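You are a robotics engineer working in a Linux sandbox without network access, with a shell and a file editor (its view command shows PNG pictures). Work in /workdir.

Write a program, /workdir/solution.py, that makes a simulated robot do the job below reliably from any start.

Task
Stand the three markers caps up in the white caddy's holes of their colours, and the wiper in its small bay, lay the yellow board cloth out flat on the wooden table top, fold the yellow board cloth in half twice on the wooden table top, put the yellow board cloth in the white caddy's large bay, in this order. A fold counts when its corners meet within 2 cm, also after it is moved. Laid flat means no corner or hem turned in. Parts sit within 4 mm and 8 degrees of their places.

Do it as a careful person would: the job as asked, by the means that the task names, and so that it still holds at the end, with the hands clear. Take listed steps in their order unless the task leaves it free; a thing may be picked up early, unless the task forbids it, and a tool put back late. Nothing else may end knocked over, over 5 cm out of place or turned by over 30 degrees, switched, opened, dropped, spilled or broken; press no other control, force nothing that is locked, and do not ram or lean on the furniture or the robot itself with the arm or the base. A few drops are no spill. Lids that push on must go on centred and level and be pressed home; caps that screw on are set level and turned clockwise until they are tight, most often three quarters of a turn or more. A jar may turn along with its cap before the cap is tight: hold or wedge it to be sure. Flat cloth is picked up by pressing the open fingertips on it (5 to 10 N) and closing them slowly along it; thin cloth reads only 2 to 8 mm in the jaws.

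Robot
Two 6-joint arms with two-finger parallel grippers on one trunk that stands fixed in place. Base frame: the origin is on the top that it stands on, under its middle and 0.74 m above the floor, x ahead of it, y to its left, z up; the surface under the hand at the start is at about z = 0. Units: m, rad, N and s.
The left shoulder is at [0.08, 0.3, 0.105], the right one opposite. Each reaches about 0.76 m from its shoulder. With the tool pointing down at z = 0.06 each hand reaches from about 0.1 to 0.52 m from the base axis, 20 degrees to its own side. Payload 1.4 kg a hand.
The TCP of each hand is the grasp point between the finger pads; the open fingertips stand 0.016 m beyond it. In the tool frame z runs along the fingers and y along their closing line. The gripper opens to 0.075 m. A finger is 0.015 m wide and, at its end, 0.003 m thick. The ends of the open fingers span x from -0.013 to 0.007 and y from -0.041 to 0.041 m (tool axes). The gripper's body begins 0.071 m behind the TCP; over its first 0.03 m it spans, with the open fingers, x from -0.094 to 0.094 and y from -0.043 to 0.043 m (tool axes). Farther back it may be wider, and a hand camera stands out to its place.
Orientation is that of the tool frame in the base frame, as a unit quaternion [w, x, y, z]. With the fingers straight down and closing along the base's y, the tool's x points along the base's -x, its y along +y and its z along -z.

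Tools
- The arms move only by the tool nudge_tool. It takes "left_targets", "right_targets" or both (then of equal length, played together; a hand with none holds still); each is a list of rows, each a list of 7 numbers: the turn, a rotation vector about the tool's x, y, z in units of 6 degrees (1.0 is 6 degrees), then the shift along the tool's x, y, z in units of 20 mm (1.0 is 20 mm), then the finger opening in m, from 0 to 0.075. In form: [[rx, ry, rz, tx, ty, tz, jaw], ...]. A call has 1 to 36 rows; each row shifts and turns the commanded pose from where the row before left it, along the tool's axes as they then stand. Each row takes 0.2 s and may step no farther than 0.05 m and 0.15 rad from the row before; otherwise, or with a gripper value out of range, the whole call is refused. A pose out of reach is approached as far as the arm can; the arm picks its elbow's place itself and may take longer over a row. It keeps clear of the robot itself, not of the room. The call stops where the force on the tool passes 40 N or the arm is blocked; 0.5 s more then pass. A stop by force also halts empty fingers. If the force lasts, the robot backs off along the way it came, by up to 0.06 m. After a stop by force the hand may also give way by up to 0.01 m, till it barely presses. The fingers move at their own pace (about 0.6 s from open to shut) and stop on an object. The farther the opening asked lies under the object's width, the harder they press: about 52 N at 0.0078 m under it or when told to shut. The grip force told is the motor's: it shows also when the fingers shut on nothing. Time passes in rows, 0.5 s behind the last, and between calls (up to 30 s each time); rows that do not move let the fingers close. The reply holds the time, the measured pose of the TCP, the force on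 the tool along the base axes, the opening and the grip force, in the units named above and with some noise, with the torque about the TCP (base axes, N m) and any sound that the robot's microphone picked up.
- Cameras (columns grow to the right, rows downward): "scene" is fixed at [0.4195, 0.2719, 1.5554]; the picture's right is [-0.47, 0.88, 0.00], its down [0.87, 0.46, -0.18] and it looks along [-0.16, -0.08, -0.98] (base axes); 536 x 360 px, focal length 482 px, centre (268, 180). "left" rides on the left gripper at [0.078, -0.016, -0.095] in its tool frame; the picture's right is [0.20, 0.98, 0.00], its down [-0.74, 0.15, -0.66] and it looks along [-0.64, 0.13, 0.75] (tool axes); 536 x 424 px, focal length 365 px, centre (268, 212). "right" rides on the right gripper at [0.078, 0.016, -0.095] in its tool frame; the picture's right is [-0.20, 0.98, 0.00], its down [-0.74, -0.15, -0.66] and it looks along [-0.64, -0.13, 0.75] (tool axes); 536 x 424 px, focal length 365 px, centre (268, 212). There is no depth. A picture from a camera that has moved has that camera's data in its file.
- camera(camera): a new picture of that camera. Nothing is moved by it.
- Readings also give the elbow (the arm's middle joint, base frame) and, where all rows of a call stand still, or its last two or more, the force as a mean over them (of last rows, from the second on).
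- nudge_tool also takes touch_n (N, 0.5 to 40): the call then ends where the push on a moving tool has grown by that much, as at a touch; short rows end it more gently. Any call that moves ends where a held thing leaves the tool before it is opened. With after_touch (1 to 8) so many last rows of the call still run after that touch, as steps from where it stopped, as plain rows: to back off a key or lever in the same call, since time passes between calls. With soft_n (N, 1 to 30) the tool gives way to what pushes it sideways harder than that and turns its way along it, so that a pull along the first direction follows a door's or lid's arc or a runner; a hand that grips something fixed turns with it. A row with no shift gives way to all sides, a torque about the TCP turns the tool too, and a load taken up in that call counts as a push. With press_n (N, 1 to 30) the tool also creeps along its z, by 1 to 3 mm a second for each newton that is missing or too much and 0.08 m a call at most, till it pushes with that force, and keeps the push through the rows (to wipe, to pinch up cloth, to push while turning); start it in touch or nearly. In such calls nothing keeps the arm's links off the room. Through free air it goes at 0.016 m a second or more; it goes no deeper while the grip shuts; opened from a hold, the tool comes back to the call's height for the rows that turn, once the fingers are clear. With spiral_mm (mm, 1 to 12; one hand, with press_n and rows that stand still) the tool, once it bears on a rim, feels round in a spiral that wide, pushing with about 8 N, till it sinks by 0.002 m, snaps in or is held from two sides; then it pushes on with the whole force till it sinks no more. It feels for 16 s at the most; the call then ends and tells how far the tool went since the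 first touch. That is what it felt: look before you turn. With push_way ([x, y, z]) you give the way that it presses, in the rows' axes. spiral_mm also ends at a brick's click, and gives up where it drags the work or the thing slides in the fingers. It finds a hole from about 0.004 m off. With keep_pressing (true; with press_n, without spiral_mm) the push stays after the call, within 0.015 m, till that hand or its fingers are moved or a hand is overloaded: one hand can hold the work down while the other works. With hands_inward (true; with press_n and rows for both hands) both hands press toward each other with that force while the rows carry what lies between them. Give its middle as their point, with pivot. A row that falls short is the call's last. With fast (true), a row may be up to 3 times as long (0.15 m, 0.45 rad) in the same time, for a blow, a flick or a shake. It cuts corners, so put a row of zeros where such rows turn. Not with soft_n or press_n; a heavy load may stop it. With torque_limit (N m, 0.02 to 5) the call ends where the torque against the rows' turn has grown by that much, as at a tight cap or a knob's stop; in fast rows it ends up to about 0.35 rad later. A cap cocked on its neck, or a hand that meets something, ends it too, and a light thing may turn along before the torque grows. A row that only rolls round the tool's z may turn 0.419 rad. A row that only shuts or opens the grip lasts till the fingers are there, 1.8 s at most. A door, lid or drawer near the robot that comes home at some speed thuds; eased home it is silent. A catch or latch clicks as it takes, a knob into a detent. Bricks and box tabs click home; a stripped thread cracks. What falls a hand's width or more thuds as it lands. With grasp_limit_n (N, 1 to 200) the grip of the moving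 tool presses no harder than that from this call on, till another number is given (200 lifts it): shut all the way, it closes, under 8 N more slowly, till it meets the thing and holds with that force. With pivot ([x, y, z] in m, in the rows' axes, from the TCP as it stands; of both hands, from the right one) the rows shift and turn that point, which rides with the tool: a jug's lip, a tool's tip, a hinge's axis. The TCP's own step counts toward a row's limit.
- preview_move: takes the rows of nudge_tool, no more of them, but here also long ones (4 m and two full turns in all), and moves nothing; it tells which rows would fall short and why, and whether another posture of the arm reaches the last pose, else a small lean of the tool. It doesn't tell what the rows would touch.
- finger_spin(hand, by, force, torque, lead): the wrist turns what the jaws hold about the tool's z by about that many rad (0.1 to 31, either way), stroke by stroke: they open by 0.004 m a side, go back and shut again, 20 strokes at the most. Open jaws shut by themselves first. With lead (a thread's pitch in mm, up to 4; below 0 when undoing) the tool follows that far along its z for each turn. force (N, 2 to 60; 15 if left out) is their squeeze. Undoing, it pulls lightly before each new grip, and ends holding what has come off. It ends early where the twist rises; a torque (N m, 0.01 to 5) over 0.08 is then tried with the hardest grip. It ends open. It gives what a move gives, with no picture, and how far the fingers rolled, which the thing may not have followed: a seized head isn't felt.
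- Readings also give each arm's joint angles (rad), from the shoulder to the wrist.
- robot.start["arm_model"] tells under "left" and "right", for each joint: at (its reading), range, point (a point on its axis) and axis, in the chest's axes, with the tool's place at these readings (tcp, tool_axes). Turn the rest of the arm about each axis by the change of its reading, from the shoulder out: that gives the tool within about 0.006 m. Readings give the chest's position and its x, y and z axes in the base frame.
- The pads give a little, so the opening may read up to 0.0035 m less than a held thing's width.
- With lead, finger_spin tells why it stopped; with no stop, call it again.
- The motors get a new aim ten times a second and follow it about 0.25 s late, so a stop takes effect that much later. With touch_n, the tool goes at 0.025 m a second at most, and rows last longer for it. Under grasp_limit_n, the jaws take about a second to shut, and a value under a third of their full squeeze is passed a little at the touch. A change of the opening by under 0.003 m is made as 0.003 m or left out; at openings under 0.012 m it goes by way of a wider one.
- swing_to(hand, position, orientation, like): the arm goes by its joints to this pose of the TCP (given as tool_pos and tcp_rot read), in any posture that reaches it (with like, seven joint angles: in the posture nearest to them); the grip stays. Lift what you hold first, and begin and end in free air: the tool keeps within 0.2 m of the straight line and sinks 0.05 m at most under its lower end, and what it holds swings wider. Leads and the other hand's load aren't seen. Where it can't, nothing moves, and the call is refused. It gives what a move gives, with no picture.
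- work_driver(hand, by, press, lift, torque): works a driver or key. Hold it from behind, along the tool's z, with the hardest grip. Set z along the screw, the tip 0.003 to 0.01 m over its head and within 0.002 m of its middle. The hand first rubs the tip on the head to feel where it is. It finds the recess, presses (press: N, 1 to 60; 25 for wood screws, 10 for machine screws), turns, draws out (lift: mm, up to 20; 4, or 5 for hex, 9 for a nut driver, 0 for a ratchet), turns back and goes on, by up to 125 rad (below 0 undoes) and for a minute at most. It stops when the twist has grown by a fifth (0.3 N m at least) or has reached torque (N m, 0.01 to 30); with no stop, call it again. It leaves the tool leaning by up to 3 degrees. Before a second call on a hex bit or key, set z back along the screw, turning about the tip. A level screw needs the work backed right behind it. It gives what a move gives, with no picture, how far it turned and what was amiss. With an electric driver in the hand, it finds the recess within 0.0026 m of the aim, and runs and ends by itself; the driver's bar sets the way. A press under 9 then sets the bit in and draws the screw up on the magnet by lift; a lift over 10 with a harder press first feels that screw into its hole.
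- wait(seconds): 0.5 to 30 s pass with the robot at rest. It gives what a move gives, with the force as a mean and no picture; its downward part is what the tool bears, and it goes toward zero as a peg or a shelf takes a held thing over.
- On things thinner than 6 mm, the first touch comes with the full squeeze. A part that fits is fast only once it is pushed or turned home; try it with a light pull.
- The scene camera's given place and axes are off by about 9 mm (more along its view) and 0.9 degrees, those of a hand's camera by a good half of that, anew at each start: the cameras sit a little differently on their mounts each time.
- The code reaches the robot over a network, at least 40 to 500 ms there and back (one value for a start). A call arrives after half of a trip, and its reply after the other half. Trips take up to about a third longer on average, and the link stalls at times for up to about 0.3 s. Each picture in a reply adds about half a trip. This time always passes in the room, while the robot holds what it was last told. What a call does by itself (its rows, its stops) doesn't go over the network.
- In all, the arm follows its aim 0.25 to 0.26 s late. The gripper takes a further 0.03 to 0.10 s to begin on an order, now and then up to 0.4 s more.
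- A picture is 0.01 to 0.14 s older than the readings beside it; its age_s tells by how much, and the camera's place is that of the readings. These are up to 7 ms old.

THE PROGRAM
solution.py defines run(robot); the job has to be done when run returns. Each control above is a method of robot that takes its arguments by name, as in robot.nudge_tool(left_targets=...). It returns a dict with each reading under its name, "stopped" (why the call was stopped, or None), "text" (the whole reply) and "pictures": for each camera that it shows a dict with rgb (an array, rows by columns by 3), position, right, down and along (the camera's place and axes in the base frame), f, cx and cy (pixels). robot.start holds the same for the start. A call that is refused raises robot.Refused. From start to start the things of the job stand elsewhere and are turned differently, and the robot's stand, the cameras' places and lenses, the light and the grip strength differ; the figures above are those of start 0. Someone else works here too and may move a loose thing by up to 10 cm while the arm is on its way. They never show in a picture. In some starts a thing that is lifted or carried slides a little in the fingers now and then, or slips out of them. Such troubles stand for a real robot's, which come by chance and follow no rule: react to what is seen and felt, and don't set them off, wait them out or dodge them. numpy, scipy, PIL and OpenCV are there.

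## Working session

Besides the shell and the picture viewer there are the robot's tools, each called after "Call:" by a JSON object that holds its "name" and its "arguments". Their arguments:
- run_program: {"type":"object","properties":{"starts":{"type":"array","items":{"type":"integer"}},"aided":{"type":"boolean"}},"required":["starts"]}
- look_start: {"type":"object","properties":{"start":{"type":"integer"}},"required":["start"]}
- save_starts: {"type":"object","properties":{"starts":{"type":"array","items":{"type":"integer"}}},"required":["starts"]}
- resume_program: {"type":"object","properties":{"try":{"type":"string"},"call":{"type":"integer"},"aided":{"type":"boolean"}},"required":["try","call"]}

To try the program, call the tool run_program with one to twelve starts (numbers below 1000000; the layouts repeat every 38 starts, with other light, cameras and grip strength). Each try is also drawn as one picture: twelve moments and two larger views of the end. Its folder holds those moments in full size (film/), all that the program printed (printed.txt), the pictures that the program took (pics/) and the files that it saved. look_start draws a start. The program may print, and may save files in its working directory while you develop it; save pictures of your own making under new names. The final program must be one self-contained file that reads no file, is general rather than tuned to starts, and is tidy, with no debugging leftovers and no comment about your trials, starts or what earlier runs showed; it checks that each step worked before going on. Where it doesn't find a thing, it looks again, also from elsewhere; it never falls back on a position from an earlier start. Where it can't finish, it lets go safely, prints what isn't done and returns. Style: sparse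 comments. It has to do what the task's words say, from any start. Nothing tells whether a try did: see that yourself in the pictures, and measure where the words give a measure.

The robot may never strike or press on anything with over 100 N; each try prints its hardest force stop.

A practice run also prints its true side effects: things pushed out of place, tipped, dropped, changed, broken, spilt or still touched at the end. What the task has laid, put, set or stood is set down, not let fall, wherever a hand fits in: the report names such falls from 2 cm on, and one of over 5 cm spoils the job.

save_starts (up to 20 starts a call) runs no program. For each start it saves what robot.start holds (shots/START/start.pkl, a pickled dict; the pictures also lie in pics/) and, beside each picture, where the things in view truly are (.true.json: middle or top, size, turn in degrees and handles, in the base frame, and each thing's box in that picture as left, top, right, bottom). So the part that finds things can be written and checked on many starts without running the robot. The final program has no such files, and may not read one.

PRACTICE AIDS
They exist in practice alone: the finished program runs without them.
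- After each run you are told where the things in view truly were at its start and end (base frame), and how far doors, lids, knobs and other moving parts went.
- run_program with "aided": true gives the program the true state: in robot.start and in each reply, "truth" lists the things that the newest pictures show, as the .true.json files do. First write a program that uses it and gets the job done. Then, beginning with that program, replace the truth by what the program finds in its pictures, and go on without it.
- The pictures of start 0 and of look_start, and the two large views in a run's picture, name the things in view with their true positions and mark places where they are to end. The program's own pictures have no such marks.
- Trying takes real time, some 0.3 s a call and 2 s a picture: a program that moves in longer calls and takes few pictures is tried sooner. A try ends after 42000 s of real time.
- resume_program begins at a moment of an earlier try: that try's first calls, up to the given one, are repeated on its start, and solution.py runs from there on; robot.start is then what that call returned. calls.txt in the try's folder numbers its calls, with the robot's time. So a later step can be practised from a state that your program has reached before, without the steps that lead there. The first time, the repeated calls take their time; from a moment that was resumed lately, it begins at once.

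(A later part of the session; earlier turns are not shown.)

Call:
{"name": "run_program", "arguments": {"starts": [70,71,72,73,74,75,76,77,78,79,80,81], "aided": true}}

```text
start 70: the program ran to its end; ended at 759 s after 515 calls; force stops 0; side effects: none; picture: runs/061_start70/film.png
truly, at the start (base frame, m): red board marker middle [0.402, 0.378, 0.01], turned 94.0 degrees; green board marker middle [0.385, 0.295, 0.01], turned 122.0 degrees; blue board marker middle [0.387, 0.448, 0.01], turned 93.0 degrees; orange board wiper middle [0.333, 0.518, 0.015], turned -168.0 degrees; yellow board cloth middle [0.189, 0.436, 0.018], its own corners [[0.189, 0.353, 0.001], [0.083, 0.466, 0.002], [0.147, 0.486, 0.019], [0.291, 0.414, 0.001]], 29% lying open; wooden table top top [0.151, 0.035, 0.0], turned 90.0 degrees; white caddy's large bay top [0.36, 0.665, 0.005], turned 90.0 degrees; white caddy middle [0.303, 0.665, 0.025], turned 90.0 degrees; blue t-shirt middle [0.267, -0.162, 0.025], its own corners (two of the hem, then the upper outer ends) [[0.353, -0.161, 0.002], [0.269, -0.129, 0.014], [0.29, -0.261, 0.001], [0.283, -0.088, 0.001]], the middle of its top edge [0.201, -0.249, 0.003], 19% lying open; folded blue t-shirt middle [0.315, -0.532, 0.031], turned 91.0 degrees; folded blue t-shirt middle [0.307, -0.537, 0.01], turned 89.0 degrees
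truly, at the end (base frame, m): red board marker middle [0.174, 0.603, 0.072], turned -2.0 degrees; green board marker middle [0.169, 0.663, 0.072], turned 8.0 degrees; blue board marker middle [0.173, 0.725, 0.072], turned -2.0 degrees; orange board wiper middle [0.231, 0.665, 0.02], turned -89.0 degrees; yellow board cloth middle [0.252, 0.115, 0.012], its own corners [[0.313, 0.059, 0.028], [0.261, 0.041, 0.006], [0.283, 0.053, 0.016], [0.3, 0.056, 0.025]], 18% lying open; wooden table top top [0.151, 0.035, 0.0], turned 90.0 degrees; white caddy's large bay top [0.361, 0.665, 0.005], turned 90.0 degrees; blue t-shirt middle [0.267, -0.162, 0.025], its own corners (two of the hem, then the upper outer ends) [[0.353, -0.161, 0.002], [0.269, -0.129, 0.014], [0.29, -0.261, 0.001], [0.283, -0.088, 0.001]], the middle of its top edge [0.201, -0.249, 0.003], 19% lying open; white caddy middle [0.304, 0.665, 0.025], turned 90.0 degrees; folded blue t-shirt middle [0.315, -0.532, 0.031], turned 91.0 degrees; folded blue t-shirt middle [0.307, -0.537, 0.01], turned 89.0 degrees
Stopped: time. Not done: spreading, folding and stowing the cloth.

start 71: the program ran to its end; ended at 718 s after 505 calls; force stops 0; side effects: none; picture: runs/061_start71/film.png
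truly, at the start (base frame, m): red board marker middle [0.413, 0.382, 0.01], turned 93.0 degrees; green board marker middle [0.276, 0.275, 0.01], turned 113.0 degrees; blue board marker middle [0.383, 0.433, 0.01], turned 93.0 degrees; orange board wiper middle [0.406, 0.498, 0.015], turned 161.0 degrees; yellow board cloth middle [0.189, 0.436, 0.018], its own corners [[0.189, 0.353, 0.001], [0.083, 0.466, 0.002], [0.147, 0.486, 0.019], [0.291, 0.414, 0.001]], 29% lying open; wooden table top top [0.151, 0.035, 0.0], turned 90.0 degrees; white caddy's large bay top [0.36, 0.665, 0.005], turned 90.0 degrees; blue t-shirt middle [0.267, -0.162, 0.025], its own corners (two of the hem, then the upper outer ends) [[0.353, -0.161, 0.002], [0.269, -0.129, 0.014], [0.29, -0.261, 0.001], [0.283, -0.088, 0.001]], the middle of its top edge [0.201, -0.249, 0.003], 19% lying open; folded blue t-shirt middle [0.315, -0.532, 0.031], turned 91.0 degrees; folded blue t-shirt middle [0.307, -0.537, 0.01], turned 89.0 degrees; white caddy middle [0.303, 0.665, 0.025], turned 90.0 degrees
truly, at the end (base frame, m): red board marker middle [0.173, 0.603, 0.072], turned 4.0 degrees; green board marker middle [0.169, 0.664, 0.072], turned 0.0 degrees; blue board marker middle [0.172, 0.723, 0.072], turned 0.0 degrees; orange board wiper middle [0.231, 0.666, 0.02], turned -89.0 degrees; yellow board cloth middle [0.358, 0.126, 0.002], its own corners [[0.221, -0.025, 0.002], [0.204, 0.263, 0.001], [0.497, 0.281, 0.001], [0.506, -0.01, 0.011]], 99% lying open; wooden table top top [0.151, 0.035, 0.0], turned 90.0 degrees; white caddy's large bay top [0.36, 0.665, 0.005], turned 90.0 degrees; blue t-shirt middle [0.267, -0.162, 0.025], its own corners (two of the hem, then the upper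 outer ends) [[0.353, -0.161, 0.002], [0.269, -0.129, 0.014], [0.29, -0.261, 0.001], [0.283, -0.088, 0.001]], the middle of its top edge [0.201, -0.249, 0.003], 19% lying open; white caddy middle [0.304, 0.665, 0.025], turned 90.0 degrees; folded blue t-shirt middle [0.315, -0.532, 0.031], turned 91.0 degrees; folded blue t-shirt middle [0.307, -0.537, 0.01], turned 89.0 degrees
Stopped: time. Not done: spreading, folding and stowing the cloth.

start 72: the program ran to its end; ended at 782 s after 493 calls; force stops 0; side effects: none; picture: runs/061_start72/film.png
truly, at the start (base frame, m): red board marker middle [0.36, 0.276, 0.01], turned 79.0 degrees; green board marker middle [0.377, 0.372, 0.01], turned 78.0 degrees; blue board marker middle [0.41, 0.437, 0.01], turned 94.0 degrees; orange board wiper middle [0.394, 0.516, 0.015], turned -171.0 degrees; yellow board cloth middle [0.189, 0.436, 0.018], its own corners [[0.189, 0.353, 0.001], [0.083, 0.466, 0.002], [0.147, 0.486, 0.019], [0.291, 0.414, 0.001]], 29% lying open; wooden table top top [0.151, 0.035, 0.0], turned 90.0 degrees; white caddy's large bay top [0.36, 0.665, 0.005], turned 90.0 degrees; blue t-shirt middle [0.267, -0.162, 0.025], its own corners (two of the hem, then the upper outer ends) [[0.353, -0.161, 0.002], [0.269, -0.129, 0.014], [0.29, -0.261, 0.001], [0.283, -0.088, 0.001]], the middle of its top edge [0.201, -0.249, 0.003], 19% lying open; folded blue t-shirt middle [0.315, -0.532, 0.031], turned 91.0 degrees; folded blue t-shirt middle [0.307, -0.537, 0.01], turned 89.0 degrees; white caddy middle [0.303, 0.665, 0.025], turned 90.0 degrees
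truly, at the end (base frame, m): red board marker middle [0.172, 0.604, 0.072], turned 4.0 degrees; green board marker middle [0.172, 0.665, 0.072], turned 4.0 degrees; blue board marker middle [0.172, 0.724, 0.072], turned 4.0 degrees; orange board wiper middle [0.228, 0.666, 0.02], turned -90.0 degrees; yellow board cloth middle [0.416, 0.065, 0.006], its own corners [[0.466, -0.02, 0.004], [0.429, -0.04, 0.026], [0.525, 0.125, -0.032], [0.457, -0.038, 0.001]], 34% lying open; wooden table top top [0.151, 0.035, 0.0], turned 90.0 degrees; white caddy's large bay top [0.36, 0.665, 0.005], turned 90.0 degrees; blue t-shirt middle [0.267, -0.162, 0.025], its own corners (two of the hem, then the upper outer ends) [[0.353, -0.161, 0.002], [0.269, -0.129, 0.014], [0.29, -0.261, 0.001], [0.283, -0.088, 0.001]], the middle of its top edge [0.201, -0.249, 0.003], 19% lying open; white caddy middle [0.303, 0.665, 0.025], turned 90.0 degrees; folded blue t-shirt middle [0.315, -0.532, 0.031], turned 91.0 degrees; folded blue t-shirt middle [0.307, -0.537, 0.01], turned 89.0 degrees
Stopped: time. Not done: spreading, folding and stowing the cloth.

start 73: the program ran to its end; ended at 704 s after 482 calls; force stops 0; side effects: none; picture: runs/061_start73/film.png
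truly, at the start (base frame, m): red board marker middle [0.378, 0.392, 0.01], turned 90.0 degrees; green board marker middle [0.293, 0.279, 0.01], turned 85.0 degrees; blue board marker middle [0.28, 0.336, 0.01], turned 86.0 degrees; orange board wiper middle [0.335, 0.504, 0.015], turned 178.0 degrees; yellow board cloth middle [0.189, 0.436, 0.018], its own corners [[0.189, 0.353, 0.001], [0.083, 0.466, 0.002], [0.147, 0.486, 0.019], [0.291, 0.414, 0.001]], 29% lying open; wooden table top top [0.151, 0.035, 0.0], turned 90.0 degrees; white caddy's large bay top [0.36, 0.665, 0.005], turned 90.0 degrees; blue t-shirt middle [0.267, -0.162, 0.025], its own corners (two of the hem, then the upper outer ends) [[0.353, -0.161, 0.002], [0.269, -0.129, 0.014], [0.29, -0.261, 0.001], [0.283, -0.088, 0.001]], the middle of its top edge [0.201, -0.249, 0.003], 19% lying open; folded blue t-shirt middle [0.315, -0.532, 0.031], turned 91.0 degrees; folded blue t-shirt middle [0.307, -0.537, 0.01], turned 89.0 degrees; white caddy middle [0.303, 0.665, 0.025], turned 90.0 degrees
truly, at the end (base frame, m): red board marker middle [0.175, 0.606, 0.072], turned -1.0 degrees; green board marker middle [0.174, 0.663, 0.072], turned -9.0 degrees; blue board marker middle [0.174, 0.724, 0.072], turned -4.0 degrees; orange board wiper middle [0.232, 0.666, 0.02], turned -90.0 degrees; yellow board cloth middle [0.312, 0.154, 0.005], its own corners [[0.196, 0.288, 0.02], [0.202, 0.02, 0.017], [0.43, 0.128, 0.001], [0.456, 0.262, 0.023]], 70% lying open; wooden table top top [0.151, 0.035, 0.0], turned 90.0 degrees; white caddy's large bay top [0.362, 0.665, 0.005], turned 90.0 degrees; blue t-shirt middle [0.267, -0.162, 0.025], its own corners (two of the hem, then the upper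 outer ends) [[0.353, -0.161, 0.002], [0.269, -0.129, 0.014], [0.29, -0.261, 0.001], [0.283, -0.088, 0.001]], the middle of its top edge [0.201, -0.249, 0.003], 19% lying open; white caddy middle [0.305, 0.665, 0.025], turned 90.0 degrees; folded blue t-shirt middle [0.315, -0.532, 0.031], turned 91.0 degrees; folded blue t-shirt middle [0.307, -0.537, 0.01], turned 89.0 degrees
Stopped: time. Not done: spreading, folding and stowing the cloth.

start 74: the program ran to its end; ended at 765 s after 578 calls; force stops 0; side effects: none; picture: runs/061_start74/film.png
truly, at the start (base frame, m): red board marker middle [0.378, 0.388, 0.01], turned 93.0 degrees; green board marker middle [0.357, 0.267, 0.01], turned 130.0 degrees; blue board marker middle [0.381, 0.442, 0.01], turned 101.0 degrees; orange board wiper middle [0.39, 0.51, 0.015], turned -171.0 degrees; yellow board cloth middle [0.189, 0.436, 0.018], its own corners [[0.189, 0.353, 0.001], [0.083, 0.466, 0.002], [0.147, 0.486, 0.019], [0.291, 0.414, 0.001]], 29% lying open; wooden table top top [0.151, 0.035, 0.0], turned 90.0 degrees; white caddy's large bay top [0.36, 0.665, 0.005], turned 90.0 degrees; white caddy middle [0.303, 0.665, 0.025], turned 90.0 degrees; blue t-shirt middle [0.267, -0.162, 0.025], its own corners (two of the hem, then the upper outer ends) [[0.353, -0.161, 0.002], [0.269, -0.129, 0.014], [0.29, -0.261, 0.001], [0.283, -0.088, 0.001]], the middle of its top edge [0.201, -0.249, 0.003], 19% lying open; folded blue t-shirt middle [0.315, -0.532, 0.031], turned 91.0 degrees; folded blue t-shirt middle [0.307, -0.537, 0.01], turned 89.0 degrees
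truly, at the end (base frame, m): red board marker middle [0.173, 0.603, 0.072], turned 3.0 degrees; green board marker middle [0.173, 0.664, 0.072], turned 9.0 degrees; blue board marker middle [0.168, 0.724, 0.072], turned 9.0 degrees; orange board wiper middle [0.232, 0.666, 0.02], turned -90.0 degrees; yellow board cloth middle [0.264, 0.202, 0.011], its own corners [[0.2, 0.292, 0.001], [0.198, 0.078, 0.031], [0.212, 0.063, 0.002], [0.214, 0.293, 0.004]], 27% lying open; wooden table top top [0.151, 0.035, 0.0], turned 90.0 degrees; white caddy's large bay top [0.361, 0.665, 0.005], turned 90.0 degrees; blue t-shirt middle [0.267, -0.162, 0.025], its own corners (two of the hem, then the upper outer ends) [[0.353, -0.161, 0.002], [0.269, -0.129, 0.014], [0.29, -0.261, 0.001], [0.283, -0.088, 0.001]], the middle of its top edge [0.201, -0.249, 0.003], 19% lying open; white caddy middle [0.304, 0.665, 0.025], turned 90.0 degrees; folded blue t-shirt middle [0.315, -0.532, 0.031], turned 91.0 degrees; folded blue t-shirt middle [0.307, -0.537, 0.01], turned 89.0 degrees
Stopped: time. Not done: spreading, folding and stowing the cloth.

start 75: the program ran to its end; ended at 821 s after 498 calls; force stops 0; side effects: none; picture: runs/061_start75/film.png
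truly, at the start (base frame, m): red board marker middle [0.412, 0.387, 0.01], turned 87.0 degrees; green board marker middle [0.342, 0.31, 0.01], turned 66.0 degrees; blue board marker middle [0.383, 0.433, 0.01], turned 93.0 degrees; orange board wiper middle [0.352, 0.502, 0.015], turned -164.0 degrees; yellow board cloth middle [0.189, 0.436, 0.018], its own corners [[0.189, 0.353, 0.001], [0.083, 0.466, 0.002], [0.147, 0.486, 0.019], [0.291, 0.414, 0.001]], 29% lying open; wooden table top top [0.151, 0.035, 0.0], turned 90.0 degrees; white caddy's large bay top [0.36, 0.665, 0.005], turned 90.0 degrees; blue t-shirt middle [0.267, -0.162, 0.025], its own corners (two of the hem, then the upper outer ends) [[0.353, -0.161, 0.002], [0.269, -0.129, 0.014], [0.29, -0.261, 0.001], [0.283, -0.088, 0.001]], the middle of its top edge [0.201, -0.249, 0.003], 19% lying open; folded blue t-shirt middle [0.315, -0.532, 0.031], turned 91.0 degrees; folded blue t-shirt middle [0.307, -0.537, 0.01], turned 89.0 degrees; white caddy middle [0.303, 0.665, 0.025], turned 90.0 degrees
truly, at the end (base frame, m): red board marker middle [0.173, 0.606, 0.072], turned 3.0 degrees; green board marker middle [0.168, 0.665, 0.072], turned 9.0 degrees; blue board marker middle [0.168, 0.727, 0.072], turned 9.0 degrees; orange board wiper middle [0.231, 0.666, 0.02], turned -90.0 degrees; yellow board cloth middle [0.268, 0.126, 0.014], its own corners [[0.242, 0.059, 0.001], [0.22, 0.155, 0.001], [0.287, 0.056, 0.006], [0.262, 0.057, 0.001]], 20% lying open; wooden table top top [0.151, 0.035, 0.0], turned 90.0 degrees; white caddy's large bay top [0.36, 0.665, 0.005], turned 90.0 degrees; blue t-shirt middle [0.267, -0.162, 0.025], its own corners (two of the hem, then the upper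 outer ends) [[0.353, -0.161, 0.002], [0.269, -0.129, 0.014], [0.29, -0.261, 0.001], [0.283, -0.088, 0.001]], the middle of its top edge [0.201, -0.249, 0.003], 19% lying open; white caddy middle [0.304, 0.665, 0.025], turned 90.0 degrees; folded blue t-shirt middle [0.315, -0.532, 0.031], turned 91.0 degrees; folded blue t-shirt middle [0.307, -0.537, 0.01], turned 89.0 degrees
Stopped: time. Not done: spreading, folding and stowing the cloth.

start 76: the program ran to its end; ended at 712 s after 520 calls; force stops 0; side effects: none; picture: runs/061_start76/film.png
truly, at the start (base frame, m): red board marker middle [0.282, 0.277, 0.01], turned 80.0 degrees; green board marker middle [0.368, 0.357, 0.01], turned 111.0 degrees; blue board marker middle [0.403, 0.426, 0.01], turned 84.0 degrees; orange board wiper middle [0.375, 0.5, 0.015], turned 173.0 degrees; yellow board cloth middle [0.189, 0.436, 0.018], its own corners [[0.189, 0.353, 0.001], [0.083, 0.466, 0.002], [0.147, 0.486, 0.019], [0.291, 0.414, 0.001]], 29% lying open; wooden table top top [0.151, 0.035, 0.0], turned 90.0 degrees; white caddy's large bay top [0.36, 0.665, 0.005], turned 90.0 degrees; blue t-shirt middle [0.267, -0.162, 0.025], its own corners (two of the hem, then the upper outer ends) [[0.353, -0.161, 0.002], [0.269, -0.129, 0.014], [0.29, -0.261, 0.001], [0.283, -0.088, 0.001]], the middle of its top edge [0.201, -0.249, 0.003], 19% lying open; folded blue t-shirt middle [0.315, -0.532, 0.031], turned 91.0 degrees; folded blue t-shirt middle [0.307, -0.537, 0.01], turned 89.0 degrees; white caddy middle [0.303, 0.665, 0.025], turned 90.0 degrees
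truly, at the end (base frame, m): red board marker middle [0.172, 0.606, 0.072], turned -1.0 degrees; green board marker middle [0.172, 0.667, 0.072], turned 9.0 degrees; blue board marker middle [0.173, 0.726, 0.072], turned 5.0 degrees; orange board wiper middle [0.231, 0.665, 0.02], turned -90.0 degrees; yellow board cloth middle [0.344, 0.126, 0.002], its own corners [[0.203, 0.269, 0.001], [0.194, -0.007, 0.017], [0.479, -0.031, 0.004], [0.495, 0.261, 0.001]], 97% lying open; wooden table top top [0.151, 0.035, 0.0], turned 90.0 degrees; white caddy's large bay top [0.36, 0.665, 0.005], turned 90.0 degrees; blue t-shirt middle [0.267, -0.162, 0.025], its own corners (two of the hem, then the upper outer ends) [[0.353, -0.161, 0.002], [0.269, -0.129, 0.014], [0.29, -0.261, 0.001], [0.283, -0.088, 0.001]], the middle of its top edge [0.201, -0.249, 0.003], 19% lying open; white caddy middle [0.303, 0.665, 0.025], turned 90.0 degrees; folded blue t-shirt middle [0.315, -0.532, 0.031], turned 91.0 degrees; folded blue t-shirt middle [0.307, -0.537, 0.01], turned 89.0 degrees
Stopped: time. Not done: spreading, folding and stowing the cloth.

start 77: the program ran to its end; ended at 887 s after 578 calls; force stops 0; side effects: none; picture: runs/061_start77/film.png
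truly, at the start (base frame, m): red board marker middle [0.383, 0.388, 0.01], turned 88.0 degrees; green board marker middle [0.388, 0.323, 0.01], turned 108.0 degrees; blue board marker middle [0.411, 0.447, 0.01], turned 89.0 degrees; orange board wiper middle [0.356, 0.516, 0.015], turned 166.0 degrees; yellow board cloth middle [0.189, 0.436, 0.018], its own corners [[0.189, 0.353, 0.001], [0.083, 0.466, 0.002], [0.147, 0.486, 0.019], [0.291, 0.414, 0.001]], 29% lying open; wooden table top top [0.151, 0.035, 0.0], turned 90.0 degrees; white caddy's large bay top [0.36, 0.665, 0.005], turned 90.0 degrees; white caddy middle [0.303, 0.665, 0.025], turned 90.0 degrees; blue t-shirt middle [0.267, -0.162, 0.025], its own corners (two of the hem, then the upper outer ends) [[0.353, -0.161, 0.002], [0.269, -0.129, 0.014], [0.29, -0.261, 0.001], [0.283, -0.088, 0.001]], the middle of its top edge [0.201, -0.249, 0.003], 19% lying open; folded blue t-shirt middle [0.315, -0.532, 0.031], turned 91.0 degrees; folded blue t-shirt middle [0.307, -0.537, 0.01], turned 89.0 degrees
truly, at the end (base frame, m): red board marker middle [0.174, 0.607, 0.072], turned 2.0 degrees; green board marker middle [0.174, 0.666, 0.072], turned 9.0 degrees; blue board marker middle [0.174, 0.726, 0.072], turned 9.0 degrees; orange board wiper middle [0.231, 0.667, 0.02], turned -90.0 degrees; yellow board cloth middle [0.397, 0.086, 0.003], its own corners [[0.485, 0.211, 0.008], [0.447, -0.068, 0.007], [0.46, -0.062, 0.001], [0.473, 0.226, 0.019]], 52% lying open; wooden table top top [0.151, 0.035, 0.0], turned 90.0 degrees; white caddy's large bay top [0.361, 0.666, 0.005], turned 90.0 degrees; blue t-shirt middle [0.267, -0.162, 0.025], its own corners (two of the hem, then the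 upper outer ends) [[0.353, -0.161, 0.002], [0.269, -0.129, 0.014], [0.29, -0.261, 0.001], [0.283, -0.088, 0.001]], the middle of its top edge [0.201, -0.249, 0.003], 19% lying open; white caddy middle [0.305, 0.666, 0.025], turned 90.0 degrees; folded blue t-shirt middle [0.315, -0.532, 0.031], turned 91.0 degrees; folded blue t-shirt middle [0.307, -0.537, 0.01], turned 89.0 degrees
Stopped: time. Not done: spreading, folding and stowing the cloth.

start 78: the program ran to its end; ended at 709 s after 401 calls; force stops 0; side effects: none; picture: runs/061_start78/film.png
truly, at the start (base frame, m): red board marker middle [0.373, 0.25, 0.01], turned 82.0 degrees; green board marker middle [0.33, 0.354, 0.01], turned 105.0 degrees; blue board marker middle [0.38, 0.418, 0.01], turned 88.0 degrees; orange board wiper middle [0.347, 0.489, 0.015], turned 177.0 degrees; yellow board cloth middle [0.189, 0.436, 0.018], its own corners [[0.189, 0.353, 0.001], [0.083, 0.466, 0.002], [0.147, 0.486, 0.019], [0.291, 0.414, 0.001]], 29% lying open; wooden table top top [0.151, 0.035, 0.0], turned 90.0 degrees; white caddy's large bay top [0.36, 0.665, 0.005], turned 90.0 degrees; blue t-shirt middle [0.267, -0.162, 0.025], its own corners (two of the hem, then the upper outer ends) [[0.353, -0.161, 0.002], [0.269, -0.129, 0.014], [0.29, -0.261, 0.001], [0.283, -0.088, 0.001]], the middle of its top edge [0.201, -0.249, 0.003], 19% lying open; folded blue t-shirt middle [0.315, -0.532, 0.031], turned 91.0 degrees; folded blue t-shirt middle [0.307, -0.537, 0.01], turned 89.0 degrees; white caddy middle [0.303, 0.665, 0.025], turned 90.0 degrees
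truly, at the end (base frame, m): red board marker middle [0.173, 0.604, 0.072], turned 4.0 degrees; green board marker middle [0.173, 0.664, 0.072], turned 9.0 degrees; blue board marker middle [0.173, 0.723, 0.072], turned 5.0 degrees; orange board wiper middle [0.229, 0.664, 0.02], turned -91.0 degrees; yellow board cloth middle [0.32, 0.153, 0.002], its own corners [[0.176, 0.021, 0.017], [0.457, 0.002, 0.001], [0.471, 0.298, 0.001], [0.181, 0.286, 0.019]], 96% lying open; wooden table top top [0.151, 0.035, 0.0], turned 90.0 degrees; white caddy's large bay top [0.36, 0.665, 0.005], turned 90.0 degrees; blue t-shirt middle [0.267, -0.162, 0.025], its own corners (two of the hem, then the upper outer ends) [[0.353, -0.161, 0.002], [0.269, -0.129, 0.014], [0.29, -0.261, 0.001], [0.283, -0.088, 0.001]], the middle of its top edge [0.201, -0.249, 0.003], 19% lying open; white caddy middle [0.304, 0.665, 0.025], turned 90.0 degrees; folded blue t-shirt middle [0.315, -0.532, 0.031], turned 91.0 degrees; folded blue t-shirt middle [0.307, -0.537, 0.01], turned 89.0 degrees
Stopped: time. Not done: spreading, folding and stowing the cloth.

start 79: the program ran to its end; ended at 802 s after 533 calls; force stops 0; side effects: none; picture: runs/061_start79/film.png
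truly, at the start (base frame, m): red board marker middle [0.311, 0.286, 0.01], turned 88.0 degrees; green board marker middle [0.401, 0.379, 0.01], turned 79.0 degrees; blue board marker middle [0.386, 0.459, 0.01], turned 90.0 degrees; orange board wiper middle [0.406, 0.526, 0.015], turned -180.0 degrees; yellow board cloth middle [0.189, 0.436, 0.018], its own corners [[0.189, 0.353, 0.001], [0.083, 0.466, 0.002], [0.147, 0.486, 0.019], [0.291, 0.414, 0.001]], 29% lying open; wooden table top top [0.151, 0.035, 0.0], turned 90.0 degrees; white caddy's large bay top [0.36, 0.665, 0.005], turned 90.0 degrees; white caddy middle [0.303, 0.665, 0.025], turned 90.0 degrees; blue t-shirt middle [0.267, -0.162, 0.025], its own corners (two of the hem, then the upper outer ends) [[0.353, -0.161, 0.002], [0.269, -0.129, 0.014], [0.29, -0.261, 0.001], [0.283, -0.088, 0.001]], the middle of its top edge [0.201, -0.249, 0.003], 19% lying open; folded blue t-shirt middle [0.315, -0.532, 0.031], turned 91.0 degrees; folded blue t-shirt middle [0.307, -0.537, 0.01], turned 89.0 degrees
truly, at the end (base frame, m): blue board marker middle [0.174, 0.726, 0.072], turned -7.0 degrees; orange board wiper middle [0.232, 0.667, 0.02], turned -90.0 degrees; yellow board cloth middle [0.319, 0.159, 0.003], its own corners [[0.22, 0.276, 0.023], [0.44, 0.26, 0.021], [0.482, 0.045, 0.001], [0.196, 0.005, 0.001]], 82% lying open; wooden table top top [0.151, 0.035, 0.0], turned 90.0 degrees; white caddy's large bay top [0.361, 0.666, 0.005], turned 90.0 degrees; blue t-shirt middle [0.267, -0.162, 0.025], its own corners (two of the hem, then the upper outer ends) [[0.353, -0.161, 0.002], [0.269, -0.129, 0.014], [0.29, -0.261, 0.001], [0.283, -0.088, 0.001]], the middle of its top edge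 [0.201, -0.249, 0.003], 19% lying open; white caddy middle [0.305, 0.665, 0.025], turned 90.0 degrees; folded blue t-shirt middle [0.315, -0.532, 0.031], turned 91.0 degrees; folded blue t-shirt middle [0.307, -0.537, 0.01], turned 89.0 degrees
Stopped: time. Not done: spreading, folding and stowing the cloth.

start 80: the program ran to its end; ended at 832 s after 636 calls; force stops 0; side effects: none; picture: runs/061_start80/film.png
truly, at the start (base frame, m): red board marker middle [0.392, 0.389, 0.01], turned 90.0 degrees; green board marker middle [0.328, 0.244, 0.01], turned 131.0 degrees; blue board marker middle [0.364, 0.343, 0.01], turned 95.0 degrees; orange board wiper middle [0.385, 0.527, 0.015], turned 177.0 degrees; yellow board cloth middle [0.189, 0.436, 0.018], its own corners [[0.189, 0.353, 0.001], [0.083, 0.466, 0.002], [0.147, 0.486, 0.019], [0.291, 0.414, 0.001]], 29% lying open; wooden table top top [0.151, 0.035, 0.0], turned 90.0 degrees; white caddy's large bay top [0.36, 0.665, 0.005], turned 90.0 degrees; blue t-shirt middle [0.267, -0.162, 0.025], its own corners (two of the hem, then the upper outer ends) [[0.353, -0.161, 0.002], [0.269, -0.129, 0.014], [0.29, -0.261, 0.001], [0.283, -0.088, 0.001]], the middle of its top edge [0.201, -0.249, 0.003], 19% lying open; folded blue t-shirt middle [0.315, -0.532, 0.031], turned 91.0 degrees; folded blue t-shirt middle [0.307, -0.537, 0.01], turned 89.0 degrees; white caddy middle [0.303, 0.665, 0.025], turned 90.0 degrees
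truly, at the end (base frame, m): red board marker middle [0.172, 0.604, 0.072], turned 4.0 degrees; green board marker middle [0.172, 0.665, 0.072], turned 6.0 degrees; blue board marker middle [0.171, 0.724, 0.072], turned 6.0 degrees; orange board wiper middle [0.229, 0.665, 0.02], turned -89.0 degrees; yellow board cloth middle [0.247, 0.143, 0.014], its own corners [[0.206, 0.293, 0.008], [0.223, 0.032, 0.001], [0.214, 0.028, 0.032], [0.343, 0.218, 0.02]], 31% lying open; wooden table top top [0.151, 0.035, 0.0], turned 90.0 degrees; white caddy's large bay top [0.36, 0.665, 0.005], turned 90.0 degrees; blue t-shirt middle [0.267, -0.162, 0.025], its own corners (two of the hem, then the upper outer ends) [[0.353, -0.161, 0.002], [0.269, -0.129, 0.014], [0.29, -0.261, 0.001], [0.283, -0.088, 0.001]], the middle of its top edge [0.201, -0.249, 0.003], 19% lying open; white caddy middle [0.303, 0.665, 0.025], turned 90.0 degrees; folded blue t-shirt middle [0.315, -0.532, 0.031], turned 91.0 degrees; folded blue t-shirt middle [0.307, -0.537, 0.01], turned 89.0 degrees
Stopped: time. Not done: spreading, folding and stowing the cloth.

start 81: the program ran to its end; ended at 648 s after 484 calls; force stops 0; side effects: none; picture: runs/061_start81/film.png
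truly, at the start (base frame, m): red board marker middle [0.355, 0.266, 0.01], turned 74.0 degrees; green board marker middle [0.321, 0.34, 0.01], turned 80.0 degrees; blue board marker middle [0.409, 0.423, 0.01], turned 71.0 degrees; orange board wiper middle [0.398, 0.514, 0.015], turned 180.0 degrees; yellow board cloth middle [0.189, 0.436, 0.018], its own corners [[0.189, 0.353, 0.001], [0.083, 0.466, 0.002], [0.147, 0.486, 0.019], [0.291, 0.414, 0.001]], 29% lying open; wooden table top top [0.151, 0.035, 0.0], turned 90.0 degrees; white caddy's large bay top [0.36, 0.665, 0.005], turned 90.0 degrees; blue t-shirt middle [0.267, -0.162, 0.025], its own corners (two of the hem, then the upper outer ends) [[0.353, -0.161, 0.002], [0.269, -0.129, 0.014], [0.29, -0.261, 0.001], [0.283, -0.088, 0.001]], the middle of its top edge [0.201, -0.249, 0.003], 19% lying open; folded blue t-shirt middle [0.315, -0.532, 0.031], turned 91.0 degrees; folded blue t-shirt middle [0.307, -0.537, 0.01], turned 89.0 degrees; white caddy middle [0.303, 0.665, 0.025], turned 90.0 degrees
truly, at the end (base frame, m): red board marker middle [0.174, 0.605, 0.072], turned 3.0 degrees; green board marker middle [0.173, 0.666, 0.072], turned -1.0 degrees; blue board marker middle [0.173, 0.724, 0.072], turned 0.0 degrees; orange board wiper middle [0.231, 0.664, 0.02], turned -90.0 degrees; yellow board cloth middle [0.285, 0.111, 0.019], its own corners [[0.207, 0.077, 0.001], [0.271, 0.08, 0.003], [0.23, 0.076, 0.001], [0.216, 0.102, 0.001]], 18% lying open; wooden table top top [0.151, 0.035, 0.0], turned 90.0 degrees; white caddy's large bay top [0.361, 0.665, 0.005], turned 90.0 degrees; blue t-shirt middle [0.267, -0.162, 0.025], its own corners (two of the hem, then the upper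 outer ends) [[0.353, -0.161, 0.002], [0.269, -0.129, 0.014], [0.29, -0.261, 0.001], [0.283, -0.088, 0.001]], the middle of its top edge [0.201, -0.249, 0.003], 19% lying open; white caddy middle [0.305, 0.665, 0.025], turned 90.0 degrees; folded blue t-shirt middle [0.315, -0.532, 0.031], turned 91.0 degrees; folded blue t-shirt middle [0.307, -0.537, 0.01], turned 89.0 degrees
Stopped: time. Not done: spreading, folding and stowing the cloth.
```

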